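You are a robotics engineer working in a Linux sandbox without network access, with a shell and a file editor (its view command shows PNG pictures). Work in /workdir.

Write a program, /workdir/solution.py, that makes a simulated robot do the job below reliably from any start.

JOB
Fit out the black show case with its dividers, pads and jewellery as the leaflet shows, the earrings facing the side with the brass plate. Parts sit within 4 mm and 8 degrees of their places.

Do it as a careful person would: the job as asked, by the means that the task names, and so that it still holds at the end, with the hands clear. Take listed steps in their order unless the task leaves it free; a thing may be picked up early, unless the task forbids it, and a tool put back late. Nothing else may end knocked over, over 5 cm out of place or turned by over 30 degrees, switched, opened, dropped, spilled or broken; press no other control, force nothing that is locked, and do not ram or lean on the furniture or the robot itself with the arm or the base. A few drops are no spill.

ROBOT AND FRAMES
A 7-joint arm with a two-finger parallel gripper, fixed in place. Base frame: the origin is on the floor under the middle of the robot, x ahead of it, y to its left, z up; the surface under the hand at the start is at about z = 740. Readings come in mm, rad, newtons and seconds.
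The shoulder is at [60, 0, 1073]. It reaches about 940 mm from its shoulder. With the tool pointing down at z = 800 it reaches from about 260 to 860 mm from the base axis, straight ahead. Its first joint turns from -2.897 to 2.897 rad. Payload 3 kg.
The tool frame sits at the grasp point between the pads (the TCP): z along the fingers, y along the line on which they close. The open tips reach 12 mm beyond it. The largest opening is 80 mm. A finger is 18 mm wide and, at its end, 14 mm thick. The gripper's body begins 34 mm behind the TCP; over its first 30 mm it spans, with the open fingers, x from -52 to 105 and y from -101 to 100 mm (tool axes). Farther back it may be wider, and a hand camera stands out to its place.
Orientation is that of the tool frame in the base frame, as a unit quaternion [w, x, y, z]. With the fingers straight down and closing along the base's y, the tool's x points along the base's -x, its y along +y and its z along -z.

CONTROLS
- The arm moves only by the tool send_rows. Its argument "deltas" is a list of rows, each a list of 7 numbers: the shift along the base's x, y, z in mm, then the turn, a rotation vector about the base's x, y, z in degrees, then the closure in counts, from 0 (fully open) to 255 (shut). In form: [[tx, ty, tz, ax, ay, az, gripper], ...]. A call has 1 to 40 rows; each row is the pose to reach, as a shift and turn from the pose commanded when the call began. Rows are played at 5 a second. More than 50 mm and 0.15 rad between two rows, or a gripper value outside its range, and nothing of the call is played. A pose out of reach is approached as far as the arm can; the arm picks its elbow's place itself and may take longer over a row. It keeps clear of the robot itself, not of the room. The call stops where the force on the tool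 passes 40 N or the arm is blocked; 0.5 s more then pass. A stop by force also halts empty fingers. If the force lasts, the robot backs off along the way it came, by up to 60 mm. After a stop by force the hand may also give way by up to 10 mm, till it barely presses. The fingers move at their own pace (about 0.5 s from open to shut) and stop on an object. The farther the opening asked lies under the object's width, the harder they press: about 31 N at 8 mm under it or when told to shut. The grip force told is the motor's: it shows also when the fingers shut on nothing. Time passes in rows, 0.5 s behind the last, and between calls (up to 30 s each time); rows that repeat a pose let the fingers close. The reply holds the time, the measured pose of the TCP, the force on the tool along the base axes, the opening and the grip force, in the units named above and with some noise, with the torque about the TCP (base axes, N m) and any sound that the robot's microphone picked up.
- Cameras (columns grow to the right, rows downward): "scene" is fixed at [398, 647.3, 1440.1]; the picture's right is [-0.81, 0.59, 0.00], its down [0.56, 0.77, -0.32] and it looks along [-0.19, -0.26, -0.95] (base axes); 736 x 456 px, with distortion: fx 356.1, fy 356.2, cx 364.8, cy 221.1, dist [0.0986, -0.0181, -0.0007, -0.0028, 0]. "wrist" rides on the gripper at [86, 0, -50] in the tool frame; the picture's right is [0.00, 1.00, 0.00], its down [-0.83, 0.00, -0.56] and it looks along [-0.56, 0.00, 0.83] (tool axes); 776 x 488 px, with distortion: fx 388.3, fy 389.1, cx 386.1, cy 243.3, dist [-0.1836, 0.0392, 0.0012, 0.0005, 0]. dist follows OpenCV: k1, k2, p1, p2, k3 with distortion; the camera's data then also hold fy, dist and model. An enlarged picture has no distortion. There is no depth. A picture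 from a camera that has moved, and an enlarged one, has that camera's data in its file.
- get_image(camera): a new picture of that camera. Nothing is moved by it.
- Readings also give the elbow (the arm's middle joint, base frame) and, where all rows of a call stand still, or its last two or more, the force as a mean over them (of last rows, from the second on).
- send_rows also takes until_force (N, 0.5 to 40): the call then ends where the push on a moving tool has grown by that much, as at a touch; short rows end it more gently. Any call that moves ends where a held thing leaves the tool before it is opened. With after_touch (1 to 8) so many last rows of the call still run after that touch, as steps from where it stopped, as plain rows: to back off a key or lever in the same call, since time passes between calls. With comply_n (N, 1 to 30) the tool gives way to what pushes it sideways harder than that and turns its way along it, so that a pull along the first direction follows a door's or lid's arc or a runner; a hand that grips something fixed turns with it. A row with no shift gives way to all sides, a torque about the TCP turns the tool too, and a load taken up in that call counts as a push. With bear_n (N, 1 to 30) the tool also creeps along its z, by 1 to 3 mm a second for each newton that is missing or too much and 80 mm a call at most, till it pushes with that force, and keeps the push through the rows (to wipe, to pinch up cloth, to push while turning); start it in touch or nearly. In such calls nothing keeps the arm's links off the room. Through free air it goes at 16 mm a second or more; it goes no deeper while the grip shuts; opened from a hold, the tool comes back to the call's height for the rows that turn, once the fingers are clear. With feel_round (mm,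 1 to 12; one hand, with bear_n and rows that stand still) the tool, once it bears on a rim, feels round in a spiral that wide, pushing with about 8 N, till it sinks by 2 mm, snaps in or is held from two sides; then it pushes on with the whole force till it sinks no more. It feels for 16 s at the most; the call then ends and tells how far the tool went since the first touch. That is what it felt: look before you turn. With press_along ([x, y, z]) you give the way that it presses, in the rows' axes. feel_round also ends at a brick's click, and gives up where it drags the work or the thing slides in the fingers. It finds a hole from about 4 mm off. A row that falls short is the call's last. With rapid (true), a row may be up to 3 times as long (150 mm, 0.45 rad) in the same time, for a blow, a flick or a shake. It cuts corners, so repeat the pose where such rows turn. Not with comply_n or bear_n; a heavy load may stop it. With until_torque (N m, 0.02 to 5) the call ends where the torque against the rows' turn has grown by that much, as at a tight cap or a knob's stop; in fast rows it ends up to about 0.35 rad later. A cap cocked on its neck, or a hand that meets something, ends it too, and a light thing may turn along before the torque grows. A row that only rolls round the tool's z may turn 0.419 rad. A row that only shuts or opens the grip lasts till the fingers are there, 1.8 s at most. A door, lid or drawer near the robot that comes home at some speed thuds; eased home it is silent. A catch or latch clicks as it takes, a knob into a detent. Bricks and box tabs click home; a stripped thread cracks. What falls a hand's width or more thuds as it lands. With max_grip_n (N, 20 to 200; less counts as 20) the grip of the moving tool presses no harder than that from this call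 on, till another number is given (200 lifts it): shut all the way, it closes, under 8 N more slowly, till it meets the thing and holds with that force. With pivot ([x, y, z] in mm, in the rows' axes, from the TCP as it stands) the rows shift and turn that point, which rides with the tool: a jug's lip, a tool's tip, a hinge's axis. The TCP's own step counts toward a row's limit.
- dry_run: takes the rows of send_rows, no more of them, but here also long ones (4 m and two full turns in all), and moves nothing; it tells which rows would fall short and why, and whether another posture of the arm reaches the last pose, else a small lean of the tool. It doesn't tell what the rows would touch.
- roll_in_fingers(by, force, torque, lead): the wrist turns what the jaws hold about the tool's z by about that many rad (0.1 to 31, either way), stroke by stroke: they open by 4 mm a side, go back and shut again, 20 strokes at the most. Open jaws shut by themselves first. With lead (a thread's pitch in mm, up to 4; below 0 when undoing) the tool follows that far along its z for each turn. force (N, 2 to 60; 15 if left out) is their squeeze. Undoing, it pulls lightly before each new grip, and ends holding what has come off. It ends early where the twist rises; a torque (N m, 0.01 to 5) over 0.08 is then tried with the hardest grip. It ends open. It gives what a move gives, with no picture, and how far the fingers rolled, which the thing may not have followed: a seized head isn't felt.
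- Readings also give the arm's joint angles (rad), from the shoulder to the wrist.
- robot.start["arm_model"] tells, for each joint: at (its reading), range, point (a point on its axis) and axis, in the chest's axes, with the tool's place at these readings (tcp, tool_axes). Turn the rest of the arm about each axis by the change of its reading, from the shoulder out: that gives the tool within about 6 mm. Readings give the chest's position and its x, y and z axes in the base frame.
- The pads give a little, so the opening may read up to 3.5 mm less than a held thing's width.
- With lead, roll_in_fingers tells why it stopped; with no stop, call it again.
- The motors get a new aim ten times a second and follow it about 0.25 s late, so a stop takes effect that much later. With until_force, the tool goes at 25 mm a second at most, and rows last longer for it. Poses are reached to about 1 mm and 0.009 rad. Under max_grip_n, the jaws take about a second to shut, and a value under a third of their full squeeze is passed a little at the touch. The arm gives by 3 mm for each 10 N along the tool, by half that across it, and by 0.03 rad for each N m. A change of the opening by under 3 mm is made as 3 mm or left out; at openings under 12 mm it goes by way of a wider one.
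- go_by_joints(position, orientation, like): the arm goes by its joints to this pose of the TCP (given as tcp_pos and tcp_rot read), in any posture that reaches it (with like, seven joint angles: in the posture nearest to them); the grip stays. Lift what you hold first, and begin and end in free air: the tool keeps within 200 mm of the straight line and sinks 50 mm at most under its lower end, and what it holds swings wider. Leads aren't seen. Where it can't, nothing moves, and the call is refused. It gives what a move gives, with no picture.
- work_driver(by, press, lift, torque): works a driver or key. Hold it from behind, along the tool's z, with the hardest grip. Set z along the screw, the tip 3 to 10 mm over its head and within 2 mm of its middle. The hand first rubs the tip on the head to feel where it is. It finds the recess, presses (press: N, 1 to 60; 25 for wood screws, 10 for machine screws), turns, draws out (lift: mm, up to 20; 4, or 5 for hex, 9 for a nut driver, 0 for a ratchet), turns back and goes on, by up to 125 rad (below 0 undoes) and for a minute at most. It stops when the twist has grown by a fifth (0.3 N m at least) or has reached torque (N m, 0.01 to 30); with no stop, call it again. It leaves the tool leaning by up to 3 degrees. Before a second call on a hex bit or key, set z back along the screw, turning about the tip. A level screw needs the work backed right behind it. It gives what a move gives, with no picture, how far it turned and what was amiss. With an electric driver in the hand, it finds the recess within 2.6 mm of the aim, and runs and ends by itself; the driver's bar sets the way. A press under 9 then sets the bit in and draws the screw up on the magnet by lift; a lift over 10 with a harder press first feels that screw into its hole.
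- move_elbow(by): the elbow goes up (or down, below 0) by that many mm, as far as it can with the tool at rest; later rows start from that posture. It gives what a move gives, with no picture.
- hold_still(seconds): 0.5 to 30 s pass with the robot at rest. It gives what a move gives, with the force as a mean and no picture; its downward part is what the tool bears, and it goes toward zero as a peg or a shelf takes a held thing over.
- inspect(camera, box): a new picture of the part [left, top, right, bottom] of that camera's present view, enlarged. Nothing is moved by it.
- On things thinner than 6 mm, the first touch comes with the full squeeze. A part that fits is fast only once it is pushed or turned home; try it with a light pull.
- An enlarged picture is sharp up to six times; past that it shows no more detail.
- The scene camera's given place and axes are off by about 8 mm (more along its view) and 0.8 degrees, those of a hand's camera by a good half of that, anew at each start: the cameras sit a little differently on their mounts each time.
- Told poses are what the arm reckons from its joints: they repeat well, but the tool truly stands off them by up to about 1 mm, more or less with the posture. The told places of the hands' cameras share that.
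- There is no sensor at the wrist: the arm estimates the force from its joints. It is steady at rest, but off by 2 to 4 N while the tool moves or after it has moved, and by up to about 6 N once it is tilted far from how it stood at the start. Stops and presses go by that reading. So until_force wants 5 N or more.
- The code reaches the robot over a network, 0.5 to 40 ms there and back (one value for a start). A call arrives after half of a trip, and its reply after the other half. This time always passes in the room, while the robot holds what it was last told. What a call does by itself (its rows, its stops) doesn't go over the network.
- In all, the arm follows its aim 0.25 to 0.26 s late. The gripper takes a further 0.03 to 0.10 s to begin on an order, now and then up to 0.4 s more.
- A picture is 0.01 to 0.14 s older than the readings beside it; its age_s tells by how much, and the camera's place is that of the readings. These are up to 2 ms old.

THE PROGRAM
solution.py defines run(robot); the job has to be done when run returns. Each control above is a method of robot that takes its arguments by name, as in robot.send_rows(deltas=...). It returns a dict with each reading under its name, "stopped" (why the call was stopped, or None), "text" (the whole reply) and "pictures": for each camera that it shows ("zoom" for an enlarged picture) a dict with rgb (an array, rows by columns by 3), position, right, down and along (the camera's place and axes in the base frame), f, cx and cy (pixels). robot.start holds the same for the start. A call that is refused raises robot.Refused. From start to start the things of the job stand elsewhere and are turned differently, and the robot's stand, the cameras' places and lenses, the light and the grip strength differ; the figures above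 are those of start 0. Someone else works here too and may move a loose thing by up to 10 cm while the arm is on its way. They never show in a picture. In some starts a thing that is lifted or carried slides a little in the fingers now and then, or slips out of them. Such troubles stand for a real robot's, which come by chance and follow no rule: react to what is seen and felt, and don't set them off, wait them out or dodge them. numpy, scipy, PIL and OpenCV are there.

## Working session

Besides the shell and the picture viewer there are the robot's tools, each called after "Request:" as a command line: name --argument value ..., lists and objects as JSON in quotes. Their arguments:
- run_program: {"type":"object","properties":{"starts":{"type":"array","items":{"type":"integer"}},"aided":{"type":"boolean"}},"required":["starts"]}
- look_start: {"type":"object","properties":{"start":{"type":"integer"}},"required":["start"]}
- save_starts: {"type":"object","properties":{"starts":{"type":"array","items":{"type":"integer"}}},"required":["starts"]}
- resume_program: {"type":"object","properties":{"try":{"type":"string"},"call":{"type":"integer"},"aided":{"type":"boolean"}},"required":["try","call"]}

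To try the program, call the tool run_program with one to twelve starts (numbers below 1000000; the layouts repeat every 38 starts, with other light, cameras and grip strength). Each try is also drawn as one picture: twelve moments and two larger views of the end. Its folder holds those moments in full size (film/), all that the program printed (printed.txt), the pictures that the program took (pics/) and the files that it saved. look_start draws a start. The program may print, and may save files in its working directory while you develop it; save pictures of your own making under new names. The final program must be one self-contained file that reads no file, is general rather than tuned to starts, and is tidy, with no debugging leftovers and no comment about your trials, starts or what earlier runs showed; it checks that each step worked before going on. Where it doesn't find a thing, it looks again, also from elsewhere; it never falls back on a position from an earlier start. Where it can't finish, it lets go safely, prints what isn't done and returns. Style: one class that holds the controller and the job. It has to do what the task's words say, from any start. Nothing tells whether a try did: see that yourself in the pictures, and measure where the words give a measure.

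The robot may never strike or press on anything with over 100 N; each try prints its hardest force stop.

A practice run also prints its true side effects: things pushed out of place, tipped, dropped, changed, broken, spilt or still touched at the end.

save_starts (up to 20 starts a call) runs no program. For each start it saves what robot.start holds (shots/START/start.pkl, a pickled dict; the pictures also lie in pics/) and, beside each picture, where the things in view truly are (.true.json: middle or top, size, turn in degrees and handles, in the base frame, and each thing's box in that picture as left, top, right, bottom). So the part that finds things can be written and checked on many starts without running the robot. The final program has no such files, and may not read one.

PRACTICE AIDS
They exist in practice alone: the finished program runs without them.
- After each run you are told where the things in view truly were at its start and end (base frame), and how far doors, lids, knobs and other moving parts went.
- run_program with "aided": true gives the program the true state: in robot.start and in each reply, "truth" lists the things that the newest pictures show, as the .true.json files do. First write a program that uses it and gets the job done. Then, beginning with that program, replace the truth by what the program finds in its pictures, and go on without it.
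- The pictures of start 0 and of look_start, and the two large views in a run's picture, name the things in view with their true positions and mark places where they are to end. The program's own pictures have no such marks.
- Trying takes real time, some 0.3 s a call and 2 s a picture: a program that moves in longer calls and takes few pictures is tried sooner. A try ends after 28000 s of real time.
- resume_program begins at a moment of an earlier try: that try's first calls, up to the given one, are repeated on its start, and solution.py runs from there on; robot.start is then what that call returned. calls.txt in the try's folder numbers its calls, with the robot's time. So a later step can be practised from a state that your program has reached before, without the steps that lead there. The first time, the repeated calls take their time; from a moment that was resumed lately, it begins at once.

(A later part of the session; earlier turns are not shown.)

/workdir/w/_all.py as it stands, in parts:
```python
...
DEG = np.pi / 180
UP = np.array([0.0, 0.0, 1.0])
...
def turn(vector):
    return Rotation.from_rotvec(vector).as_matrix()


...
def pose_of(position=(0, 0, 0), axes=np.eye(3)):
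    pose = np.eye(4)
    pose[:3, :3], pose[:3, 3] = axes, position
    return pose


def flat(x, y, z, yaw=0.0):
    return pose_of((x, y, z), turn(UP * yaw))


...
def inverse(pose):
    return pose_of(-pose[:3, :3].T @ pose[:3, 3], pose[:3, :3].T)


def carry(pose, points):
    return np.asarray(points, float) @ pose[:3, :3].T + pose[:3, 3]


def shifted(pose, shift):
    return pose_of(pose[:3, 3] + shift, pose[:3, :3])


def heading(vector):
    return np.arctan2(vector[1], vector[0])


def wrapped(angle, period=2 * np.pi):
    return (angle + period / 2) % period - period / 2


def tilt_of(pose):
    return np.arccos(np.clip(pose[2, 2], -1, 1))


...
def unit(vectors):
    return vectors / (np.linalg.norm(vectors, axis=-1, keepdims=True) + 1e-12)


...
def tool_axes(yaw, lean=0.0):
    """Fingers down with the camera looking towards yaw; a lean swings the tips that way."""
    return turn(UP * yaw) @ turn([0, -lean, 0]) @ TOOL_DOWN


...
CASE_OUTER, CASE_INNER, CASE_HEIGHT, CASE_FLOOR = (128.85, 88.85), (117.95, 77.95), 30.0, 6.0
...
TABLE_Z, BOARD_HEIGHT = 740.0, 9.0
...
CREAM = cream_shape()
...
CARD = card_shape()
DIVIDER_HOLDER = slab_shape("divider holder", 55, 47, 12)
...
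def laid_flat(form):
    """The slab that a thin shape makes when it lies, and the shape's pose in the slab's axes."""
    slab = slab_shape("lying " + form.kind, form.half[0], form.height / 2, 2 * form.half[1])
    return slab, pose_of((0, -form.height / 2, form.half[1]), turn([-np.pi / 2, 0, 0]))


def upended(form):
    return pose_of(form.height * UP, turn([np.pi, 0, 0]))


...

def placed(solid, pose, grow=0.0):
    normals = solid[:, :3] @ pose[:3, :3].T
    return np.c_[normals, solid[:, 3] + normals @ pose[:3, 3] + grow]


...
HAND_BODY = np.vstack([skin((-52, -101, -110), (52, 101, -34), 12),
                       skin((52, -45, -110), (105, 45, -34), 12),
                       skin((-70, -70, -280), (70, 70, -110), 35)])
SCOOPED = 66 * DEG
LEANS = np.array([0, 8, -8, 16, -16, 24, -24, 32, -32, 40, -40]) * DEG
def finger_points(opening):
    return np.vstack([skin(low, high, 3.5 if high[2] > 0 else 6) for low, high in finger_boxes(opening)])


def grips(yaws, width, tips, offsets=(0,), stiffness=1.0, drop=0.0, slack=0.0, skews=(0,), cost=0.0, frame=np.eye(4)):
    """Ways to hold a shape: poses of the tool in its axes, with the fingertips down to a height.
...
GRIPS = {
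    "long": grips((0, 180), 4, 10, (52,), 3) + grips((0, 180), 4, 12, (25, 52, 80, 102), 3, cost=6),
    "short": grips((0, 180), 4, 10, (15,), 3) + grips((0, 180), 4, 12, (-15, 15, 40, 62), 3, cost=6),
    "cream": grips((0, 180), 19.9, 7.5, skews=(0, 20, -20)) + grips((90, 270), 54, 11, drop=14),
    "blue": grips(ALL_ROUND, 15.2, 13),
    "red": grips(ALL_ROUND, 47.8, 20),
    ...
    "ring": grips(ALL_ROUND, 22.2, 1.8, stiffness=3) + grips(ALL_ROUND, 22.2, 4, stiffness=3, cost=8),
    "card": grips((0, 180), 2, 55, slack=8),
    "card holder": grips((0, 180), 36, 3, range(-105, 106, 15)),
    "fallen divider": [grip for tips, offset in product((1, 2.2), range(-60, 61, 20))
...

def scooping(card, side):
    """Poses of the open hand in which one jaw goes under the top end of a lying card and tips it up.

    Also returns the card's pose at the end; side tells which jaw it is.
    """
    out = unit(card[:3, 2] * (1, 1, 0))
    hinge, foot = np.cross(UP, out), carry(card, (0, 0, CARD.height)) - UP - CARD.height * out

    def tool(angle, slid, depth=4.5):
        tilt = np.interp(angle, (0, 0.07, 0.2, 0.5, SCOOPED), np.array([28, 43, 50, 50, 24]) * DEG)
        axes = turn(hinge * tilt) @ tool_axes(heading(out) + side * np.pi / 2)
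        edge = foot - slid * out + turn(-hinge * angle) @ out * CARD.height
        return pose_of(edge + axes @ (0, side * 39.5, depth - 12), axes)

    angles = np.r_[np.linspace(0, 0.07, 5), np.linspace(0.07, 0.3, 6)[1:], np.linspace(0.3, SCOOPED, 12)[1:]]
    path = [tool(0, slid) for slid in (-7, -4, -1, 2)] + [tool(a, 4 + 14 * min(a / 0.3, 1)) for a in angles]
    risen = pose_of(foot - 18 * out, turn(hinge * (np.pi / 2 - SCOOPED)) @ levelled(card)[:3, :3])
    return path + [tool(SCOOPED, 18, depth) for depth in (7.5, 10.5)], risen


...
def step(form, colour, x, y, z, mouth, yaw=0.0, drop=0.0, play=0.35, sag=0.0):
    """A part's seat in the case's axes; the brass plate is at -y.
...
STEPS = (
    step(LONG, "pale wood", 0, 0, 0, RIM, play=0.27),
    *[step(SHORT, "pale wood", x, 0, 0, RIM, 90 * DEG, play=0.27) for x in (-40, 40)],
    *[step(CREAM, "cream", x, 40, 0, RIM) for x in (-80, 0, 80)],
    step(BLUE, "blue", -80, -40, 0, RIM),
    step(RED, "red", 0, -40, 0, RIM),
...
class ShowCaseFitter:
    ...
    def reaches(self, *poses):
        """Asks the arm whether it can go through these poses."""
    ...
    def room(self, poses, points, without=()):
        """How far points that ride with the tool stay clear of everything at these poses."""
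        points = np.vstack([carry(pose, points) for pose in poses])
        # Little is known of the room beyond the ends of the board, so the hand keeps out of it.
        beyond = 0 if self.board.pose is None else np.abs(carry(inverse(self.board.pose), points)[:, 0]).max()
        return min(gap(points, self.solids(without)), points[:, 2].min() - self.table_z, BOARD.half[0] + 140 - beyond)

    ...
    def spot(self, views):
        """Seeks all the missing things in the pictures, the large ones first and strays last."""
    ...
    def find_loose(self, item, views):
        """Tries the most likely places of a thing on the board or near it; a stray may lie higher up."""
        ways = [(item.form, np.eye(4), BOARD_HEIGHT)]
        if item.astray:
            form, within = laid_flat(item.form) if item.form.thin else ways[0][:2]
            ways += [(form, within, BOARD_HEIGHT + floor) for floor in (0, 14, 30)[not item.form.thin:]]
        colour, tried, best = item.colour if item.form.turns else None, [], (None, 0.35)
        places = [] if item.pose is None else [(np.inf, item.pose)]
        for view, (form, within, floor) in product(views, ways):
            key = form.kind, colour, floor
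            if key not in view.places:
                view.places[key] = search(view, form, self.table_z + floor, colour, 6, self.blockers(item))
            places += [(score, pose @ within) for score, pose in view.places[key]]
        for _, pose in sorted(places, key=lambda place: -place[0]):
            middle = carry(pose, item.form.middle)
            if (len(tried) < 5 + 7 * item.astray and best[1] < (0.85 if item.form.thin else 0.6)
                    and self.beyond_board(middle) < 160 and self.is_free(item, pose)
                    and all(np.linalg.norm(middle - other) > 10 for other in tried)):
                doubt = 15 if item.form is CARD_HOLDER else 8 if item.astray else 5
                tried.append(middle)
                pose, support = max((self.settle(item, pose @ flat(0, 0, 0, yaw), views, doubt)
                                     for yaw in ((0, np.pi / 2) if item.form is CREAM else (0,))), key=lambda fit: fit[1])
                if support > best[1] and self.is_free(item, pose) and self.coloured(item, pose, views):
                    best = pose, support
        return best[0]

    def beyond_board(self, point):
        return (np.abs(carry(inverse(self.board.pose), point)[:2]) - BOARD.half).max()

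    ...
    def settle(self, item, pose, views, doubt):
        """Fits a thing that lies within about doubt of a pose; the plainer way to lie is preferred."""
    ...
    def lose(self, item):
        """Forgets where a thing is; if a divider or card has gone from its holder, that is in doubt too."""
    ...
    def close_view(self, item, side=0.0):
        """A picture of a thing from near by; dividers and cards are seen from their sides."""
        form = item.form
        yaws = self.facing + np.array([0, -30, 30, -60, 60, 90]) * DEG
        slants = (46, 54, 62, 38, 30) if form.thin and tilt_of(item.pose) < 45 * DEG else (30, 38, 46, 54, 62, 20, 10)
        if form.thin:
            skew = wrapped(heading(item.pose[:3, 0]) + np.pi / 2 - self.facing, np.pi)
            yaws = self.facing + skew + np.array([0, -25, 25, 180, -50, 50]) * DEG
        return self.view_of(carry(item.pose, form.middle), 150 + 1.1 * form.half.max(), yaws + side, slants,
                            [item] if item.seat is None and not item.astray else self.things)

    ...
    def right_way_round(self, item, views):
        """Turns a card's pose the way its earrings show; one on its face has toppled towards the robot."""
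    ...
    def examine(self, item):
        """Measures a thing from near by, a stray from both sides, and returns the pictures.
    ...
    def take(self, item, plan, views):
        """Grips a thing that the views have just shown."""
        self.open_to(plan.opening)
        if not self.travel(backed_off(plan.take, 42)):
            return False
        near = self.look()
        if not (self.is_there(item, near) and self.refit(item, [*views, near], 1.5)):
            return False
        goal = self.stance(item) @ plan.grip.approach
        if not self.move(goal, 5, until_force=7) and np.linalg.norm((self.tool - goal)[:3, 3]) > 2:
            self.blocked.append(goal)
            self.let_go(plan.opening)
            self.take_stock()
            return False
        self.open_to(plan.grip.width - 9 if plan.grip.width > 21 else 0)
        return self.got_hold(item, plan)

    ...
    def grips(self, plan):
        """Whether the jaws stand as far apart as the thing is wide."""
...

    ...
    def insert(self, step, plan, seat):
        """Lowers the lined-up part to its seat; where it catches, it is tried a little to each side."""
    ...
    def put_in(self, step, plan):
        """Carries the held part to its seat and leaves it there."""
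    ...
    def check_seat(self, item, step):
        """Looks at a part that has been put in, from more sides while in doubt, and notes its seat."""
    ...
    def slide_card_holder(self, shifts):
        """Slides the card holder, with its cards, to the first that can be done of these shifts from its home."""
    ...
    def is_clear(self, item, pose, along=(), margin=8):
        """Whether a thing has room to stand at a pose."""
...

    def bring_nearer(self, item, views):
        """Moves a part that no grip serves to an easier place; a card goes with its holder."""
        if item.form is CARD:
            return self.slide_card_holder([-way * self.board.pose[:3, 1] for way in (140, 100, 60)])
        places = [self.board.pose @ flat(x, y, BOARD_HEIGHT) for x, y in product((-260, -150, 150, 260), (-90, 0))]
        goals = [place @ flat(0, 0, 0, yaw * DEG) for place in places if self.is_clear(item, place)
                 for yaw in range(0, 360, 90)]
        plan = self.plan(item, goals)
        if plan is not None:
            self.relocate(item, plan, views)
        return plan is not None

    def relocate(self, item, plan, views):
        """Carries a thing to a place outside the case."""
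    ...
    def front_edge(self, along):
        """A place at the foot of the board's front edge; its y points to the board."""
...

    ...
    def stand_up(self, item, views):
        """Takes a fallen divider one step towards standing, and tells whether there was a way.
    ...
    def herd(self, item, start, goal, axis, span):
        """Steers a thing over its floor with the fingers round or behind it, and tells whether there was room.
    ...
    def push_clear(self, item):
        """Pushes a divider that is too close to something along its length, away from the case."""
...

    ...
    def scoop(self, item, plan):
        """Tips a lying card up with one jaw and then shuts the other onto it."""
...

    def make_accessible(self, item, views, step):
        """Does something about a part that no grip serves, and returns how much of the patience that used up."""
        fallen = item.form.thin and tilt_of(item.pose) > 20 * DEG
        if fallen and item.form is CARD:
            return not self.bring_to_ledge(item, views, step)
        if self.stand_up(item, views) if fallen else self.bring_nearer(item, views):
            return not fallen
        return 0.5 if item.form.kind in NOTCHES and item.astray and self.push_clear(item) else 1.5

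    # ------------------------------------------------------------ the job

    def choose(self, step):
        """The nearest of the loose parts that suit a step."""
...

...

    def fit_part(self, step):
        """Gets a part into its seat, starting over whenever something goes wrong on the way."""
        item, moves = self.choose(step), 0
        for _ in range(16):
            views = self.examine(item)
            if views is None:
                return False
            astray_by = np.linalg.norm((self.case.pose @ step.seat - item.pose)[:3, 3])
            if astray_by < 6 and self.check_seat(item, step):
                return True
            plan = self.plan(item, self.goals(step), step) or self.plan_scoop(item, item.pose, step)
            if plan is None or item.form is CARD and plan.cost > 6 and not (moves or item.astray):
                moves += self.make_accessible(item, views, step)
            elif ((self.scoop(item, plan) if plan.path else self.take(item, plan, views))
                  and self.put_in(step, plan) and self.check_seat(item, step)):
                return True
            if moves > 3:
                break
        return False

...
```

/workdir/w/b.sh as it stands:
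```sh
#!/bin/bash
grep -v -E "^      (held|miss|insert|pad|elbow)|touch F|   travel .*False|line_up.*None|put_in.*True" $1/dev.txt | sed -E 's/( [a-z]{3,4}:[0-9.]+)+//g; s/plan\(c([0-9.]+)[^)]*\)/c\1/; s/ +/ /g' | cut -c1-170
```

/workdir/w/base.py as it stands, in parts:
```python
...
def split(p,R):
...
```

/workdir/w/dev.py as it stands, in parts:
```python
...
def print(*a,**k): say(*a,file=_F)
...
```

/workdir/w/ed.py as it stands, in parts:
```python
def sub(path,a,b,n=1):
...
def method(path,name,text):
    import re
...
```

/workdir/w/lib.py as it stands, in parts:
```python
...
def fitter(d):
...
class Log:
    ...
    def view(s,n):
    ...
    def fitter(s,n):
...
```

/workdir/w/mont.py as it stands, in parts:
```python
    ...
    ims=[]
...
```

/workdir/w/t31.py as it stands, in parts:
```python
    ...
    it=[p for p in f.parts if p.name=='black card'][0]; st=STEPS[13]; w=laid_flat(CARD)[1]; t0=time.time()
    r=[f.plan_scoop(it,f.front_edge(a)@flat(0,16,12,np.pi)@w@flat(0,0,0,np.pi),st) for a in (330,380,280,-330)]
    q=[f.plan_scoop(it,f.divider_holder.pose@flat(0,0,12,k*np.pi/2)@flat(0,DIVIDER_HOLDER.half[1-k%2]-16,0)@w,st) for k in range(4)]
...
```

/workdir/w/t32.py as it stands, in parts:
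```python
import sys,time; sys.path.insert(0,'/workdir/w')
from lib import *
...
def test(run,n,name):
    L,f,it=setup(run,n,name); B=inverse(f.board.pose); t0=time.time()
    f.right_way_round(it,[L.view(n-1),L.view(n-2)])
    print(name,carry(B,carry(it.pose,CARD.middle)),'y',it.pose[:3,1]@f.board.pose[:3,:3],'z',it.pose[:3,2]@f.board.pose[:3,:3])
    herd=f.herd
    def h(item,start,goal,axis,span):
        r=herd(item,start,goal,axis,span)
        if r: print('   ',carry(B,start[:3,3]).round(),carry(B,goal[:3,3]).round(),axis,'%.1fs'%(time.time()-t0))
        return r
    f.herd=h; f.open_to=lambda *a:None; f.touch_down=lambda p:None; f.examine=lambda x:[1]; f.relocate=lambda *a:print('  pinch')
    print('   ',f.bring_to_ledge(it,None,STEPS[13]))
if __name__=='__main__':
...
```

```bash
cd /workdir; grep -n "touch F\|take pink" runs/035_start251/dev.txt runs/034_start251/dev.txt | cut -c1-200; python - <<'E'
import sys; sys.path.insert(0,'w')
from lib import *
L=Log('035_start251')
for n in (8,14,36,42,48):
    f=L.fitter(n+1 if n in (36,42) else n); it=f.parts[15]
    print(n,L.d['views'][n]['tool'][:3,3],it.pose[:3,3] if it.pose is not None else None,[ (t['centre'],t['foot_top_z']) for t in L.d['views'][n]['truth'] if 'pink' in t['name']],f.table_z)
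E
```

```text
runs/035_start251/dev.txt:2:   take pink card plan(c1.0 lean 0/0 yaw -45/135 open 22) -> True card:0.78 open 1.0 v1
runs/035_start251/dev.txt:4:   ! call 436 stopped in row 9: touch F [-0.6, 0.3, 1.6] open 44.0 at [279.8, 482.8, 763.2] 
runs/035_start251/dev.txt:6:   take pink card plan(c0.3 lean 0/0 yaw 135/134 open 44) -> True card:0.85 card:0.85 card:0.85 open 30.7 v8
runs/035_start251/dev.txt:8:   ! call 440 stopped in row 9: touch F [0.7, -1.2, 2.0] open 30.7 at [377.6, 257.0, 775.5] 
runs/035_start251/dev.txt:16:   ! call 469 stopped in row 9: touch F [-0.6, -1.0, 3.1] open 43.5 at [376.6, 257.5, 775.3] 
runs/035_start251/dev.txt:18:   take pink card plan(c1.8 lean 0/17 yaw -45/44 open 44) -> True card:0.76 card:0.76 card:0.77 open 30.7 v14
runs/035_start251/dev.txt:20:   ! call 473 stopped in row 9: touch F [-0.7, -0.5, 1.0] open 30.7 at [325.0, 294.2, 773.4] 
runs/035_start251/dev.txt:49:   ! call 580 stopped in row 9: touch F [-0.7, 0.0, 3.3] open 44.0 at [293.2, 471.8, 763.3] 
runs/035_start251/dev.txt:50:   take pink card plan(c1.4 lean 1/17 yaw 131/44 open 44) -> False card:0.68 card:0.73 card:0.87 card:0.94 card:0.94 card:0.92 open 44.0 v39
runs/035_start251/dev.txt:52:   ! call 605 stopped in row 9: touch F [-1.1, -1.6, 2.7] open 43.8 at [290.6, 472.7, 763.1] 
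runs/035_start251/dev.txt:53:   take pink card plan(c1.4 lean 1/17 yaw 131/44 open 44) -> False card:0.69 card:0.68 card:0.69 card:0.93 card:0.93 card:0.91 open 44.0 v45
runs/035_start251/dev.txt:55:   ! call 630 stopped in row 9: touch F [-0.8, -0.5, 3.5] open 43.8 at [292.3, 471.0, 763.3] 
runs/035_start251/dev.txt:57:   take pink card plan(c1.4 lean 1/17 yaw 131/44 open 44) -> True card:0.80 card:0.79 card:0.78 open 30.7 v48
runs/034_start251/dev.txt:1:   take pink card plan(c1.0 lean 0/0 yaw -45/135 open 22) -> True card:0.79 open 1.0 v1
runs/034_start251/dev.txt:3:   ! call 436 stopped in row 9: touch F [0.3, -0.6, 1.8] open 44.0 at [279.2, 484.1, 763.4] 
runs/034_start251/dev.txt:4:   take pink card plan(c0.3 lean 0/0 yaw 135/134 open 44) -> False card:0.69 card:0.70 card:0.67 card:0.93 card:0.93 card:0.93 open 44.0 v11
runs/034_start251/dev.txt:10:   ! call 482 stopped in row 9: touch F [-0.4, -0.2, 1.1] open 44.0 at [280.1, 485.6, 763.4] 
runs/034_start251/dev.txt:11:   take pink card plan(c12.0 lean 0/17 yaw -45/44 open 44) -> True card:0.79 card:0.79 card:0.79 open 30.7 v19
runs/034_start251/dev.txt:12:   ! call 486 stopped in row 9: touch F [0.6, -1.0, 1.4] open 30.7 at [324.6, 294.3, 773.1] 
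8 [280.2 483.4 803.9] [305.13 508.76 749.02] [([283.0, 486.0, 752.0], [749.0, 754.0])] 738.9291172921237
14 [377.  256.9 815.5] [401.51 281.94 760.95] [([379.0, 260.0, 764.0], [761.0, 766.0])] 738.9291172921237
36 [291.3 471.7 804.1] [318.74 495.22 748.93] [([295.0, 475.0, 752.0], [749.0, 754.0])] 738.9291172921237
42 [290.  471.8 803.6] [318.92 495.22 749.03] [([295.0, 475.0, 752.0], [749.0, 754.0])] 738.9291172921237
48 [291.6 470.8 803.8] [318.65 495.4  748.88] [([295.0, 475.0, 752.0], [749.0, 754.0])] 738.9291172921237
```

```bash
cd /workdir; cat > /tmp/e3.py <<'E'
import sys; sys.path.insert(0,'/workdir/w')
from ed import *
sub('a','''def upended(form):''','''def on_edge(quarters):
    """The level floor under a card that is turned by so many quarters in its plane, in the card's axes."""
    axes = turn([0, quarters * np.pi / 2, 0])
    return pose_of(CARD.middle - (32, 25)[quarters % 2] * axes[:, 2], axes)


def upended(form):''')
sub('a','''    "card": grips((0, 180), 2, 55, slack=8),
''','''    "card": grips((0, 180), 2, 55, slack=8) + grips((0, 180), 2, 55, (-17, 17), slack=8, cost=6),
    "turned card": [grip for quarters, tips in ((1, 41), (2, 55), (3, 41))
                    for grip in grips((0, 180), 2, tips, (0, -17, 17), slack=8, frame=on_edge(quarters))],
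''')
method('a','scooping','''
def scooping(card, grip):
    """The stages by which one open jaw goes under the edge of a fallen card and tips it up into a grip.

    A stage is the card's slope and the tool's pose as a function of its tilt. Also returns the
    card's pose at the end.
    """
    tool = card @ grip.pose
    length = 2 * (carry(inverse(grip.pose), CARD.middle)[2] - 3)
    out, side, first = unit(-tool[:3, 2] * (1, 1, 0)), -np.sign(tool[2, 1]), -np.arcsin(tool[2, 2])
    hinge, foot = np.cross(UP, out), carry(tool, (0, side, 3 + length))

    def stage(slope, slid, depth=5.0):
        def pose(tilt):
            axes = turn(hinge * tilt) @ tool_axes(heading(out) + side * np.pi / 2)
            edge = foot - slid * out + turn(-hinge * slope) @ out * length
            return pose_of(edge + axes @ (0, side * 39.5, depth - 12), axes)
        return slope, pose

    stages = [stage(first, slid) for slid in (-8, -4, -1, 2)]
    stages += [stage(first + k * (SCOOPED - first), 4 + min(50 * k, 14)) for k in np.linspace(0, 1, 20) ** 1.7]
    stages += [stage(SCOOPED, 18, depth) for depth in (7.5, 10)]
    risen = stage(SCOOPED, 18, 9)[1](np.pi / 2 - SCOOPED) @ flat(0, side * 38.5, 0) @ inverse(grip.pose)
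    return stages, risen
''')
method('e','plan_scoop','''
    def scoop_path(self, item, stages):
        """The tool's poses through the stages of a scoop, with the jaw as flat as there is room for."""
        fingers, tilts = finger_points(79), []
        for slope, pose in stages:
            most = np.interp(slope, (0.5, SCOOPED), (50 * DEG, np.pi / 2 - SCOOPED))
            tilts.append(next((tilt for tilt in np.arange(most, 20 * DEG, -1.5 * DEG)
                               if self.room([pose(tilt)], fingers, [item]) > -0.3
                               and self.room([pose(tilt)], HAND_BODY, [item]) > 3.5), None))
            if tilts[-1] is None:
                return None
        places = np.arange(len(tilts))
        path = [pose(np.min(tilts + 4 * DEG * np.abs(places - k))) for k, (_, pose) in enumerate(stages)]
        return path if self.reaches(shifted(path[0], 25 * UP), *path[::3]) else None

    def plan_scoop(self, item, pose, goals, step=None, ways=GRIPS["card"]):
        """A plan to scoop up a card that lies at a pose, if one of its edges stands free."""
        former, plan = item.pose, None
        for grip in ways[::len(LEANS)] if item.form is CARD else ():
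            tool = pose @ grip.pose
            if plan is None and abs(tool[2, 0]) < 0.3 and -0.85 < tool[2, 2] < 0.05:
                stages, item.pose = scooping(pose, grip)
                path = self.scoop_path(item, stages)
                plan = path and self.plan(item, goals, step, ways=[grip])
        item.pose = former
        if plan is not None:
            plan.path = path
        return plan
''')
method('e','bring_to_ledge','''
    def topple(self, item, views):
        """Lays a card that can only be had by a side or by its foot on its face, and tells whether there was a way."""
        ways = GRIPS["turned card"]
        goals = [place @ pose_of(axes=turn([12 * DEG, 0, 0])) @ inverse(on_edge(quarters))
                 for place, quarters in product(self.free_places(item, 55), (1, 2, 3))]
        plan = self.plan(item, goals, ways=ways) or self.plan_scoop(item, item.pose, goals, ways=ways)
        if plan is not None and self.relocate(item, plan, views):
            self.lose(item)
        return plan is not None

    def lean_on_holder(self, item, views, step):
        """Carries a card that lies face up by its earrings to a corner of the divider holder and leans it there."""
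        if not self.examine(self.divider_holder):
            return False
        holder, slope = self.divider_holder.pose, np.arcsin(DIVIDER_HOLDER.height / 40)
        leaning = pose_of((0, -40 * np.cos(slope), 1), turn([slope - np.pi / 2, 0, 0]))
        corners = [holder @ flat(0, 0, 0, k * np.pi / 2) @ flat(end * (half[0] - 1), -half[1], 0) @ leaning
                   for k, half in enumerate([DIVIDER_HOLDER.half, DIVIDER_HOLDER.half[::-1]] * 2) for end in (1, -1)]
        goals = [pose for pose in corners if self.plan_scoop(item, pose, self.goals(step), step)]
        plan = self.plan(item, goals, ways=GRIPS["earrings"])
        if plan is not None:
            self.relocate(item, plan, views)
        return plan is not None

    def steer_card(self, item, step):
        """Steers a card that lies on its face until its top stands out over the board's front edge.

        One that is hemmed in, or lies face up, is steered out into the open.
        """
        lie = flat(*carry(item.pose, CARD.middle)[:2], self.table_z + BOARD_HEIGHT,
                   heading(item.pose[:3, 2]) - np.pi / 2)
        cages = (flat(0, 0, 0), 1, CARD.height), (flat(0, 0, 0), 0, 50), (flat(0, 18, 0), 0, 50)
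        within = laid_flat(CARD)[1]
        for along in (330, 380, 280, -330) if item.pose[2, 1] > 0 else ():
            goal = self.front_edge(along) @ flat(0, 16, BOARD_HEIGHT + 3, np.pi)
            if (self.plan_scoop(item, goal @ within @ flat(0, 0, 0, np.pi), self.goals(step), step)
                    and any(self.herd(item, lie @ cage, goal @ cage, *more) for cage, *more in cages)):
                return True
        for way, yaw, (cage, axis, span) in product((90, -90, 140, -140), (0, 20, -20, 40, -40), cages):
            goal = lie @ cage @ flat(0, 0, 0, yaw * DEG) @ pose_of(way * np.eye(3)[axis])
            pose = goal @ inverse(cage) @ within
            if (self.beyond_board(pose[:3, 3]) < -30 and self.is_clear(item, pose, margin=20)
                    and self.herd(item, lie @ cage, goal, axis, span)):
                return True
        return False

    def recover_card(self, item, views, step):
        """Takes a fallen card one step towards a place where it can be scooped up, and tells whether there was a way.

        It is never gripped edge to edge, which would buckle it.
        """
        if item.pose[2, 1] < -0.7 and self.lean_on_holder(item, views, step):
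            return True
        points = carry(inverse(self.case.pose) @ item.pose, CARD.edges[:, :3])
        sunk = (np.abs(points) < (*CASE_INNER, CASE_HEIGHT - 3)).all(1).any()
        return abs(item.pose[2, 1]) > 0.7 and not sunk and self.steer_card(item, step) or self.topple(item, views)
''')
method('e','make_accessible','''
    def make_accessible(self, item, views, step):
        """Does something about a part that no grip serves, and tells whether there was a way."""
        fallen = item.form.thin and tilt_of(item.pose) > 20 * DEG
        if item.form is CARD and fallen:
            return self.recover_card(item, views, step)
        if item.form is CARD:
            return self.slide_card_holder([-way * self.board.pose[:3, 1] for way in (140, 100, 60)])
        if self.stand_up(item, views) if fallen else self.bring_nearer(item, views):
            return True
        return item.form.thin and item.astray and self.push_clear(item)
''')
method('e','bring_nearer','''
    def free_places(self, item, margin=8):
        """Poses on the near part of the board at which a thing has room to stand."""
        places = [self.board.pose @ flat(x, y, BOARD_HEIGHT) for x, y in product((-260, -150, 150, 260), (-90, 0))]
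        return [place @ flat(0, 0, 0, yaw * DEG) for place in places if self.is_clear(item, place, margin=margin)
                for yaw in range(0, 360, 90)]

    def bring_nearer(self, item, views):
        """Moves a part to an easier place, and tells whether there was a way."""
        plan = self.plan(item, self.free_places(item))
        if plan is not None:
            self.relocate(item, plan, views)
        return plan is not None
''')
method('e','fit_part','''
    def fit_part(self, step):
        """Gets a part into its seat, starting over whenever something goes wrong on the way."""
        item, stuck = self.choose(step), 0
        for attempt in range(16):
            views = self.examine(item) if stuck < 3 else None
            if views is None:
                break
            if np.linalg.norm((self.case.pose @ step.seat - item.pose)[:3, 3]) < 6 and self.check_seat(item, step):
                return True
            goals = self.goals(step)
            plan = self.plan(item, goals, step) or self.plan_scoop(item, item.pose, goals, step)
            if plan is None or item.form is CARD and plan.cost > 6 and not (attempt or item.astray):
                stuck += not self.make_accessible(item, views, step)
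            elif self.take(item, plan, views) and self.put_in(step, plan) and self.check_seat(item, step):
                return True
        return False
''')
sub('e','''        """Grips a thing that the views have just shown."""
''','''        """Grips a thing that the views have just shown."""
        if plan.path:
            return self.scoop(item, plan)
''')
sub('e','np.linalg.norm((self.tool - goal)[:3, 3]) > 2:','np.linalg.norm((self.tool - goal)[:3, 3]) > 3:')
sub('d','''                pose, support = max((self.settle(item, pose @ flat(0, 0, 0, yaw), views, doubt)
                                     for yaw in ((0, np.pi / 2) if item.form is CREAM else (0,))), key=lambda fit: fit[1])
''','''                pose, support = max((self.settle(item, start, views, doubt) for start in mistakable(item.form, pose)),
                                    key=lambda fit: fit[1])
''')
sub('a','''def placed(solid''','''def mistakable(form, pose):
    """The poses of a shape that its outline alone doesn't tell from this one."""
    axes = {"cream": [UP], "card": [(0, 1, 0)]}.get(form.kind, [])
    return [pose] + [pose @ pose_of(form.middle, turn(np.multiply(axis, np.pi / 2))) @ pose_of(-form.middle)
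                     for axis in axes]


def placed(solid''')
sub('d','''        slants = (46, 54, 62, 38, 30) if form.thin and tilt_of(item.pose) < 45 * DEG else (30, 38, 46, 54, 62, 20, 10)
        if form.thin:
            skew = wrapped(heading(item.pose[:3, 0]) + np.pi / 2 - self.facing, np.pi)
''','''        standing = form.thin and abs(item.pose[2, 1]) < 0.7
        slants = (46, 54, 62, 38, 30) if standing else (30, 38, 46, 54, 62, 20, 10)
        if form.thin:
            skew = wrapped(heading(item.pose[:3, 1 if standing else 2]) - self.facing, np.pi)
''')
E
python /tmp/e3.py; cat w/t32.py; cat w/t31.py; cat src/b_vision.py | sed -n 1,260p
```

```text
import sys,time; sys.path.insert(0,'/workdir/w')
from lib import *
def setup(run,n,name):
    L=Log(run); f=L.fitter(n); it=[p for p in f.parts if p.name==name and p.astray][0]; f.opening=20
    return L,f,it
def test(run,n,name):
    L,f,it=setup(run,n,name); B=inverse(f.board.pose); t0=time.time()
    f.right_way_round(it,[L.view(n-1),L.view(n-2)])
    print(name,carry(B,carry(it.pose,CARD.middle)),'y',it.pose[:3,1]@f.board.pose[:3,:3],'z',it.pose[:3,2]@f.board.pose[:3,:3])
    herd=f.herd
    def h(item,start,goal,axis,span):
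        r=herd(item,start,goal,axis,span)
        if r: print('   ',carry(B,start[:3,3]).round(),carry(B,goal[:3,3]).round(),axis,'%.1fs'%(time.time()-t0))
        return r
    f.herd=h; f.open_to=lambda *a:None; f.touch_down=lambda p:None; f.examine=lambda x:[1]; f.relocate=lambda *a:print('  pinch')
    print('   ',f.bring_to_ledge(it,None,STEPS[13]))
if __name__=='__main__':
    for a in sys.argv[2:]: n,c=a.split(':'); test(sys.argv[1],int(n),c+' card')
import sys,time; sys.path.insert(0,'/workdir/w')
from lib import *
for run in ('022_start251','022_start236','022_start254','022_start256','022_start257','022_start259','022_start261','022_start262','022_start263','022_start264','022_start265'):
    L=Log(run); n=[i for i,r in enumerate(L.d['views']) if r['call']>L.d['steps'][13][0]][0]; f=L.fitter(n)
    it=[p for p in f.parts if p.name=='black card'][0]; st=STEPS[13]; w=laid_flat(CARD)[1]; t0=time.time()
    r=[f.plan_scoop(it,f.front_edge(a)@flat(0,16,12,np.pi)@w@flat(0,0,0,np.pi),st) for a in (330,380,280,-330)]
    q=[f.plan_scoop(it,f.divider_holder.pose@flat(0,0,12,k*np.pi/2)@flat(0,DIVIDER_HOLDER.half[1-k%2]-16,0)@w,st) for k in range(4)]
    print(run,[x and round(float(x.cost),1) for x in r],[x and round(float(x.cost),1) for x in q],round(time.time()-t0,1))


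# ---------------------------------------------------------------- pictures and edge fits

# The logarithms of red / green and green / blue, each with its span, and the range of green.
COLOURS = {
    "cloth": ((0.26, 0.13), (0.16, 0.12), (0, 0.55)),
    "cream": ((0.09, 0.1), (0.15, 0.11), (0.42, 2)),
    "blue": ((-0.15, 0.25), (-0.5, 0.28), (0, 2)),
    "red": ((1.05, 0.45), (-0.15, 0.28), (0, 2)),
    "wood": ((0.3, 0.13), (0.46, 0.16), (0, 2)),
    "pale wood": ((0.18, 0.14), (0.31, 0.13), (0.36, 2)),
    "brass": ((0.4, 0.25), (0.85, 0.65), (0, 2)),
    "gold": ((0.25, 0.35), (1.1, 0.75), (0, 2)),
    "silver": ((0.05, 0.12), (0.03, 0.12), (0.2, 2)),
    "pink": ((0.45, 0.25), (-0.12, 0.17), (0, 2)),
    "black": ((0.07, 0.13), (0.04, 0.12), (0, 0.42)),
    "teal": ((-0.87, 0.5), (0.06, 0.25), (0, 2)),
}
CLOTH = np.array([0.395, 0.3, 0.253])


def project(view, points):
    """Pixels of points given in the camera's axes."""
    depth = np.maximum(points[..., 2], 1)
    x, y = points[..., 0] / depth, points[..., 1] / depth
    k1, k2, p1, p2, k3 = view.dist
    r = np.minimum(x * x + y * y, 3)
    gain = 1 + r * (k1 + r * (k2 + r * k3))
    return np.stack([x * gain + 2 * p1 * x * y + p2 * (r + 2 * x * x),
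                     y * gain + p1 * (r + 2 * y * y) + 2 * p2 * x * y], -1) * view.focal + view.centre


def sample(image, pixels, kind=cv2.INTER_LINEAR):
    pixels = pixels.astype(np.float32)
    return cv2.remap(image, pixels[..., 0], pixels[..., 1], kind, borderMode=cv2.BORDER_REPLICATE)


def in_sight(view, points, blockers=(), border=4):
    """Which points of the base frame lie in the picture with nothing in front of them."""
    local = carry(inverse(view.camera), points)
    pixels, size = project(view, local), np.array(view.image.shape[1::-1])
    seen = (local[:, 2] > 15) & ((pixels > border) & (pixels < size - border)).all(1)
    seen[seen] = ~hidden(view.camera[:3, 3], points[seen], [*view.fingers, *blockers])
    return seen


def visible_edges(view, form, pose, blockers):
    eye = carry(inverse(pose), view.camera[:3, 3])
    edges = np.vstack([form.edges, *[cone_outline(cone, eye) for cone in form.cones]])
    towards = unit(eye - edges[:, :3])
    away, facing = np.sort([(edges[:, 6:9] * towards).sum(1), (edges[:, 9:] * towards).sum(1)], 0)
    # An edge shows as part of the outline, or between two faces that are both well in view.
    seen = ((away < 0) & (facing > 0) | (away > 0.15)) & (np.abs((edges[:, 3:6] * towards).sum(1)) < 0.985)
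    if form.bore:
        at_top = edges[:, :2] + towards[:, :2] * (form.height - edges[:, 2:3]) / towards[:, 2:]
        seen &= (np.hypot(*edges[:, :2].T) > form.bore + 0.1) | (np.hypot(*at_top.T) < form.bore + 0.01)
    edges, own = edges[seen], [placed(solid, pose, -0.5) for solid in form.solids if not form.bore]
    return edges[in_sight(view, carry(pose, edges[:, :3]), [*own, *blockers])]


def find_edges(view, to_camera, edges, reach):
    """Seeks a step in colour up to reach pixels across each sample.

    Returns where it is, which way it runs, how clear it is and how long the sample shows.
    """
    pixels = project(view, carry(to_camera, edges[:, :3]))
    ahead = project(view, carry(to_camera, edges[:, :3] + 0.1 * edges[:, 3:6])) - pixels
    along = unit(ahead)
    across = np.c_[-along[:, 1], along[:, 0]]
    offsets = np.arange(-reach - 3, reach + 3.1, 0.5)
    rays = pixels[:, None] + across[:, None] * offsets[:, None]
    profile = np.mean([sample(view.image, rays + k * along[:, None], cv2.INTER_CUBIC)
                       for k in (-2, -1, 0, 1, 2)], 0)
    slope = 2 * gaussian_filter1d(profile, 1.6, axis=1, order=1)
    size = np.linalg.norm(slope, axis=2)
    contrast = np.linalg.norm(slope / (gaussian_filter1d(profile, 3, axis=1) + 0.06), axis=2)
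    peaks = (size[:, 1:-1] > size[:, :-2]) & (size[:, 1:-1] >= size[:, 2:])
    merit = peaks * (np.abs(offsets[1:-1]) <= reach) * np.minimum(contrast[:, 1:-1], 0.25)
    merit *= np.exp(-(offsets[1:-1] / reach) ** 2)
    rows, best = np.arange(len(edges)), merit.argmax(1) + 1
    before, at, after = size[rows, best - 1], size[rows, best], size[rows, best + 1]
    offset = offsets[best] + np.clip(0.25 * (before - after) / (before - 2 * at + after - 1e-9), -1, 1)
    clear = np.clip((contrast[rows, best] - 0.03) / 0.08, 0, 1) * (merit.max(1) > 0)
    return pixels + across * offset[:, None], across, clear, np.linalg.norm(ahead, axis=1)


def fit_edges(views, samples, model, spread, reaches, start=0.0):
    """Finds the numbers x, expected within spread of zero, that lay the samples on the edges seen.

    model(x) gives the shape's pose in each view's camera, samples(x) its visible samples there.
    Returns x and the share of the samples that lie on an edge.
    """
    spread, x, support = np.array(spread, float), np.zeros(len(spread)) + start, 0.0
    for reach in reaches:
        sets = samples(x)
        if sum(len(edges) for edges in sets) < 12:
            return x, 0.0
        found = [find_edges(view, to_camera, edges, reach) if len(edges) else None
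                 for view, to_camera, edges in zip(views, model(x), sets)]

        def misses(numbers):
            return np.concatenate([((project(view, carry(to_camera, edges[:, :3])) - hit[0]) * hit[1]).sum(1)
                                   for view, to_camera, edges, hit in zip(views, model(numbers), sets, found)
                                   if hit])

        clear, length = (np.concatenate([hit[k] for hit in found if hit]) for k in (2, 3))
        clear, miss = clear * length / length.mean(), misses(x)
        slopes = np.array([(misses(x + nudge) - miss) * 1e3 for nudge in np.diag(spread) * 1e-3]).T
        step = np.zeros(len(x))
        for _ in range(6):
            weight = clear / (1 + ((miss + slopes @ step) / (0.3 * reach)) ** 2) ** 2 * 4 / reach
            step = -np.linalg.solve(slopes.T @ (slopes * weight[:, None]) + np.eye(len(x)),
                                    slopes.T @ (weight * miss) + x / spread)
        x = x + step * spread
        support = np.mean(clear * np.exp(-((miss + slopes @ step) / 1.2) ** 2))
    return x, support


def fit_pose(views, form, pose, spread, reaches, blockers=(), pivot=None, start=0.0):
    """Fits a shape near a pose; spread holds for shifts along and turns about the pivot's axes."""
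    pivot = pose @ pose_of(form.middle) if pivot is None else pivot
    rest, eyes = inverse(pivot) @ pose, [inverse(view.camera) for view in views]

    def moved(x):
        return pivot @ twist(x) @ rest

    x, support = fit_edges(views, lambda x: [visible_edges(v, form, moved(x), blockers) for v in views],
                           lambda x: [eye @ moved(x) for eye in eyes], spread, reaches, start)
    return moved(x), support


def edge_field(colours, blur=0.0):
    """The edges of a picture as vectors of twice their angle, up to one long."""
    colours = cv2.GaussianBlur(colours, (0, 0), blur) if blur else colours
    dx, dy = (cv2.Sobel(np.log(colours + 0.06), -1, *order) / 8 for order in ((1, 0), (0, 1)))
    field = np.dstack([(dx * dx - dy * dy).sum(2), 2 * (dx * dy).sum(2)])
    return -field / ((dx * dx + dy * dy).sum(2) + 0.07 ** 2)[..., None]


def best_fit(views, form, starts, spread, reaches, blockers=(), pivot=None, draws=2000):
    """Rates many poses scattered round the starts, fits the most likely ones and keeps the best."""
    nudges = np.random.default_rng(0).uniform(-1.4, 1.4, (draws, 6)) * spread
    turns, fits = Rotation.from_rotvec(nudges[:, 3:]).as_matrix(), []
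    fields = [cv2.GaussianBlur(view.field, (0, 0), reaches[0] / 4) for view in views]
    for start in starts:
        about, rating = start @ pose_of(form.middle) if pivot is None else pivot, np.zeros(draws)
        for view, field in zip(views, fields):
            edges = visible_edges(view, form, start, blockers)
            edges = edges[::len(edges) // 150 + 1]
            ends = carry(inverse(about) @ start, np.vstack([edges[:, :3], edges[:, :3] + edges[:, 3:6]]))
            for some in np.array_split(np.arange(draws), draws // 250) if len(edges) else ():
                moved = ends @ turns[some].transpose(0, 2, 1) + nudges[some, None, :3]
                pixels, ahead = np.split(project(view, carry(inverse(view.camera) @ about, moved)), 2, 1)
                (u, v), found = unit(ahead - pixels).transpose(2, 0, 1), sample(field, pixels)
                agreement = found[..., 0] * (u * u - v * v) + found[..., 1] * 2 * u * v
                rating[some] += agreement @ np.linalg.norm(ahead - pixels, axis=2).mean(0)
        fits += [fit_pose(views, form, start, spread, reaches, blockers, pivot, nudge)
                 for nudge in (0.0, *nudges[np.argsort(-rating)[:5]])]
    return max(fits, key=lambda fit: fit[1])


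def plan_view(view, z, step, blockers=()):
    """The picture laid out on a level plane: its colours, its edges and where it is known."""
    eye, along = view.camera[:3, 3], view.camera[:3, 2]
    distance = (z - eye[2]) / min(along[2], -0.6)
    frame = flat(*(eye + along * distance)[:2], z, heading(view.camera[:3, 0]))
    half = np.array([1.15, 0.8]) * distance
    u, v = np.meshgrid(*[np.arange(-h, h, step) for h in half])
    points = carry(frame, np.stack([u, v, 0 * u], -1))
    known = in_sight(view, points[::3, ::3].reshape(-1, 3), blockers).reshape(u[::3, ::3].shape)
    known = np.repeat(np.repeat(known, 3, 0), 3, 1)[:u.shape[0], :u.shape[1]].astype(np.float32)
    smooth = cv2.GaussianBlur(view.image, (0, 0), 0.4 + 100 * step / distance)
    colours = sample(smooth, project(view, carry(inverse(view.camera), points)))
    return SimpleNamespace(colours=colours, field=edge_field(colours) * known[..., None], known=known,
                           corner=frame @ flat(*-half, 0))


def search(view, form, floor, colour, count, blockers=()):
    """The most likely places of a shape that stands on a level floor, as (score, pose).

    A place scores for edges along the shape's outline, and for the colour just within it only.
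    """
    size = np.hypot(*form.half)
    step = 0.33 * np.sqrt(size)
    edges = form.outline
    plan = plan_view(view, floor + edges[0, 2], step, blockers)
    paint = (tint(plan.colours, colour) * plan.known).astype(np.float32) if colour else 0 * plan.known
    layers, reach = (*plan.field.transpose(2, 0, 1), plan.known, paint), int(size / step) + 5
    best, best_yaw = np.full(paint.shape, -9, np.float32), np.zeros(paint.shape)
    for yaw in np.arange(0, 2 * np.pi / form.turns, 1.6 * step / size) if form.turns else [0.0]:
        points, tangents = edges[:, :3] @ turn(UP * yaw).T / step, edges[:, 3:6] @ turn(UP * yaw).T
        angles, inward = 2 * heading(tangents.T), 2.2 * np.cross(UP, tangents)
        kernels = np.zeros((4, 2 * reach + 1, 2 * reach + 1), np.float32)
        for layer, offset, weights in ((0, 0, np.cos(angles)), (1, 0, np.sin(angles)), (2, 0, 1),
                                       (3, inward, 1), (3, -inward, -1)):
            cells = np.round(points + offset).astype(int) + reach
            np.add.at(kernels[layer], (cells[:, 1], cells[:, 0]), weights / len(edges))
        cosine, sine, seen, painted = (cv2.filter2D(layer, -1, kernel, borderType=cv2.BORDER_CONSTANT)
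                                       for layer, kernel in zip(layers, kernels))
        score = (cosine + sine + painted) / np.maximum(seen, 0.8)
        best_yaw[score > best] = yaw
        best = np.maximum(best, score)
    found = []
    for _ in range(count):
        row, column = np.unravel_index(best.argmax(), best.shape)
        yaw = best_yaw[row, column]
        found.append((best[row, column], plan.corner @ flat(column * step, row * step, -edges[0, 2], yaw)))
        taken = cv2.boxPoints(((float(column), float(row)), tuple((2 * form.half + 10) / step), yaw / DEG))
        cv2.fillConvexPoly(best, taken.astype(np.int32), -9)
    return found


def tint(colours, name):
    """How well the colours, given as red, green and blue, match the named one: from 0 to 1."""
    red, green, blue = np.moveaxis(np.log(colours + 0.02), -1, 0)
    (warm, warm_span), (yellow, yellow_span), (darkest, lightest) = COLOURS[name]
    match = np.exp(-((red - green - warm) / warm_span) ** 4 - ((green - blue - yellow) / yellow_span) ** 4)
    return match * (colours[..., 1] >= darkest) * (colours[..., 1] <= lightest)


def colours_at(views, points, blockers=()):
    """The colours that the views show at points of the base frame, one row for each sight."""
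    colours = [sample(view.image, project(view, carry(inverse(view.camera), points))[None])[0]
               [in_sight(view, points, blockers)] for view in views]
    return np.vstack([np.zeros((0, 3)), *colours])


def find_case(view, guesses=(), blockers=()):
    """The pose of the case in a picture and how well its edges fit there."""
    places = search(view, CASE, TABLE_Z + BOARD_HEIGHT, "black", 2, blockers)
    return best_fit([view], CASE, [*guesses, *[pose for _, pose in places]], (10, 10, 9, 0.01, 0.01, 0.025),
                    (6, 4, 3, 2), blockers, draws=4000)


def calibrate(views, sightings, mount):
    """Fits the camera's place on the hand and the level pose of the case that the views show.

    The sightings are the poses of the case in the first of the views.
    """
    spread = np.array([6, 6, 6, 0.008, 0.008, 0.008, 15, 15, 8, 0.05])
    case = levelled(sightings[0])
    rim = CASE.edges[::12, :3]
    marks = [project(view, carry(inverse(view.camera) @ alike(CASE, pose, case), rim))
             for view, pose in zip(views, sightings)]

    def model(x):
        return [inverse(view.tool @ mount @ twist(x[:6])) @ case @ flat(*x[6:]) for view in views]

    def misses(x):
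        return np.r_[x / spread, np.ravel([project(view, carry(to_camera, rim)) - mark
                                           for view, to_camera, mark in zip(views, model(x), marks)]) / 3]

    x = least_squares(misses, np.zeros(10), x_scale=spread, loss="soft_l1").x
    mount, case = mount @ twist(x[:6]), case @ flat(*x[6:])
    for view in views:
        view.camera = view.tool @ mount
    edges = [visible_edges(view, CASE, case, ()) for view in views]
    x, support = fit_edges(views, lambda _: edges, model, spread, (6, 4, 3, 2))
    return mount @ twist(x[:6]), case @ flat(*x[6:]), support
```

```bash
cd /workdir; python - <<'E'
import sys; sys.path.insert(0,'/workdir/w')
from ed import *
sub('a','-np.sign(tool[2, 1]), -np.arcsin','np.sign(tool[2, 1]), -np.arcsin')
sub('a','carry(tool, (0, side, 3 + length))','carry(tool, (0, -side, 3 + length))')
sub('a','flat(0, side * 38.5, 0)','flat(0, -side * 38.5, 0)')
E
cat > w/t33.py <<'E'
import sys,time; sys.path.insert(0,'/workdir/w')
from lib import *
def test(run,n,name,L=None):
    """n: first of the three look_round views"""
    L=L or Log(run); f=L.fitter(n); it=[p for p in f.parts if p.name==name][0]; it.pose=None; it.astray=True; f.opening=20; B=inverse(f.board.pose); t0=time.time()
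    vs=[L.view(k) for k in (n+2,n+1,n)]; f.spot(vs)
    T=[(t['centre'],t['tilt'],t['foot_top_z']) for k in (n,n+1,n+2) for t in L.d['views'][k]['truth'] or [] if name.split()[0]+' earring' in t['name']][:1]
    if it.pose is None: print(name,'MISSING',T); return
    f.right_way_round(it,vs)
    print(name,carry(it.pose,CARD.middle),'board',carry(B,carry(it.pose,CARD.middle)),'y',it.pose[:3,1]@f.board.pose[:3,:3],'z',it.pose[:3,2]@f.board.pose[:3,:3],T,'%.0fs'%(time.time()-t0))
    act(f,it)
def act(f,it):
    herd=f.herd; B=inverse(f.board.pose); t0=time.time(); st=[s for s in STEPS if s.colour==it.colour and s.form is CARD][0]
    def h(item,start,goal,axis,span):
        r=herd(item,start,goal,axis,span)
        if r: print('    herd',carry(B,start[:3,3]).round(),carry(B,goal[:3,3]).round(),axis)
        return r
    f.herd=h; f.open_to=lambda *a:None; f.touch_down=lambda p:None; f.examine=lambda x:[1]; f.relocate=lambda i,p,v:print('    relocate width',p.grip.width,'scoop' if p.path else '','cost %.1f'%p.cost,'to',carry(B,carry(p.goal,CARD.middle)))
    g=f.goals(st); p=f.plan(it,g,st) or f.plan_scoop(it,it.pose,g,st)
    print('   ',('direct','scoop' if p.path else '',round(p.cost,1)) if p else f.make_accessible(it,None,st),'%.0fs'%(time.time()-t0))
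if __name__=='__main__':
    L=Log(sys.argv[1])
    for a in sys.argv[2:]: n,c=a.split(':'); test(sys.argv[1],int(n),c+' card',L)
E
export OMP_NUM_THREADS=1; python w/t33.py 031_start251 2:black 38:pink 65:pink 72:pink; w/b.sh runs/030_start251 | grep -E "DROP|STRAY|put_in"
```

```text
black card MISSING [([542.0, 445.0, 798.0], 79, [767.0, 829.0])]
pink card [782.47 230.47 782.57] board [304.38 121.28  43.87] y [ 0.    0.95 -0.3 ] z [-1.  0.  0.] [([782.0, 230.0, 784.0], 90, [759.0, 809.0])] 34s
    relocate width 2  cost 6.8 to [-260.    -95.2    33.45]
    True 3s
pink card [799.23 248.1  758.92] board [303.81 145.58  20.19] y [ 0.01 -0.37 -0.93] z [-1.   -0.02 -0.  ] [([800.0, 249.0, 761.0], 90, [749.0, 773.0])] 33s
    relocate width 32  cost 11.6 to [  61.81 -158.02   19.79]
    True 8s
pink card [379.93 258.09 760.86] board [  -0.16 -143.42   22.27] y [-0.  0. -1.] z [-0.01 -1.   -0.  ] [([380.0, 258.0, 764.0], 90, [761.0, 766.0])] 27s
    ('direct', 'scoop', np.float64(3.1)) 1s
DROP black card row 7 at [554.1 433.6 880.5] call 402
 put_in card/black c0.4 -> False v1
 STRAY black card found [558.47 392.92 781.05] tilt 85 board [31. 78. 42.] truth ([559.0, 393.0, 781.0], -52.0, 86, [775.0, 786.0])
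 STRAY black card found [583.67 336.53 784.09] tilt 73 board [89. 56. 45.] truth ([584.0, 336.0, 785.0], -75.0, 72, [767.0, 803.0])
 STRAY black card found [589.44 337.85 779.02] tilt 107 board [92. 61. 40.] truth ([590.0, 338.0, 779.0], -61.0, 108, [764.0, 793.0])
 STRAY black card found [620.44 276.55 751.87] tilt 90 board [157. 39. 13.] truth ([621.0, 277.0, 752.0], -50.0, 90, [749.0, 754.0])
 STRAY black card found [620.26 276.6 751.9 ] tilt 90 board [157. 39. 13.] truth ([621.0, 277.0, 752.0], -50.0, 90, [749.0, 754.0])
 STRAY black card found [620.28 276.51 752.19] tilt 90 board [157. 39. 14.] truth ([621.0, 277.0, 752.0], -50.0, 90, [749.0, 754.0])
 STRAY black card found [620.31 276.75 752.04] tilt 90 board [157. 40. 13.] truth ([621.0, 277.0, 752.0], -50.0, 90, [749.0, 754.0])
DROP teal card row 8 at [611.1 377.6 880.9] call 643
 put_in card/teal c0.5 -> False v30
 STRAY teal card found [579.84 349.56 779.67] tilt 109 board [77. 63. 41.] truth ([580.0, 350.0, 779.0], -45.0, 110, [766.0, 793.0])
 STRAY teal card found [579.6 349.56 779.2 ] tilt 109 board [77. 62. 40.] truth ([580.0, 350.0, 779.0], -45.0, 110, [766.0, 793.0])
 STRAY teal card found [579.72 349.43 779.25] tilt 109 board [77. 62. 41.] truth ([580.0, 350.0, 779.0], -45.0, 110, [766.0, 793.0])
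 STRAY teal card found [579.63 349.72 779.74] tilt 109 board [77. 62. 41.] truth ([580.0, 350.0, 779.0], -45.0, 110, [766.0, 793.0])
DROP pink card row 5 at [697.2 302.1 874.5] call 762
 put_in card/pink c0.9 -> False v43
 STRAY pink card found [723.26 224.95 756.67] tilt 104 board [266. 76. 18.] truth ([724.0, 226.0, 757.0], -45.0, 105, [746.0, 768.0])
 STRAY pink card found [714.72 216.71 752.03] tilt 90 board [266. 64. 13.] truth ([715.0, 217.0, 752.0], -45.0, 90, [749.0, 754.0])
 STRAY pink card found [714.58 216.46 752.07] tilt 90 board [266. 63. 13.] truth ([715.0, 217.0, 752.0], -45.0, 90, [749.0, 754.0])
 STRAY pink card found [714.75 216.54 751.99] tilt 90 board [266. 64. 13.] truth ([715.0, 217.0, 752.0], -45.0, 90, [749.0, 754.0])
 STRAY pink card found [714.7 216.58 752.21] tilt 90 board [266. 64. 14.] truth ([715.0, 217.0, 752.0], -45.0, 90, [749.0, 754.0])
 STRAY pink card found [713.72 215.87 752.14] tilt 90 board [266. 62. 13.] truth ([714.0, 216.0, 752.0], -44.0, 90, [749.0, 754.0])
```

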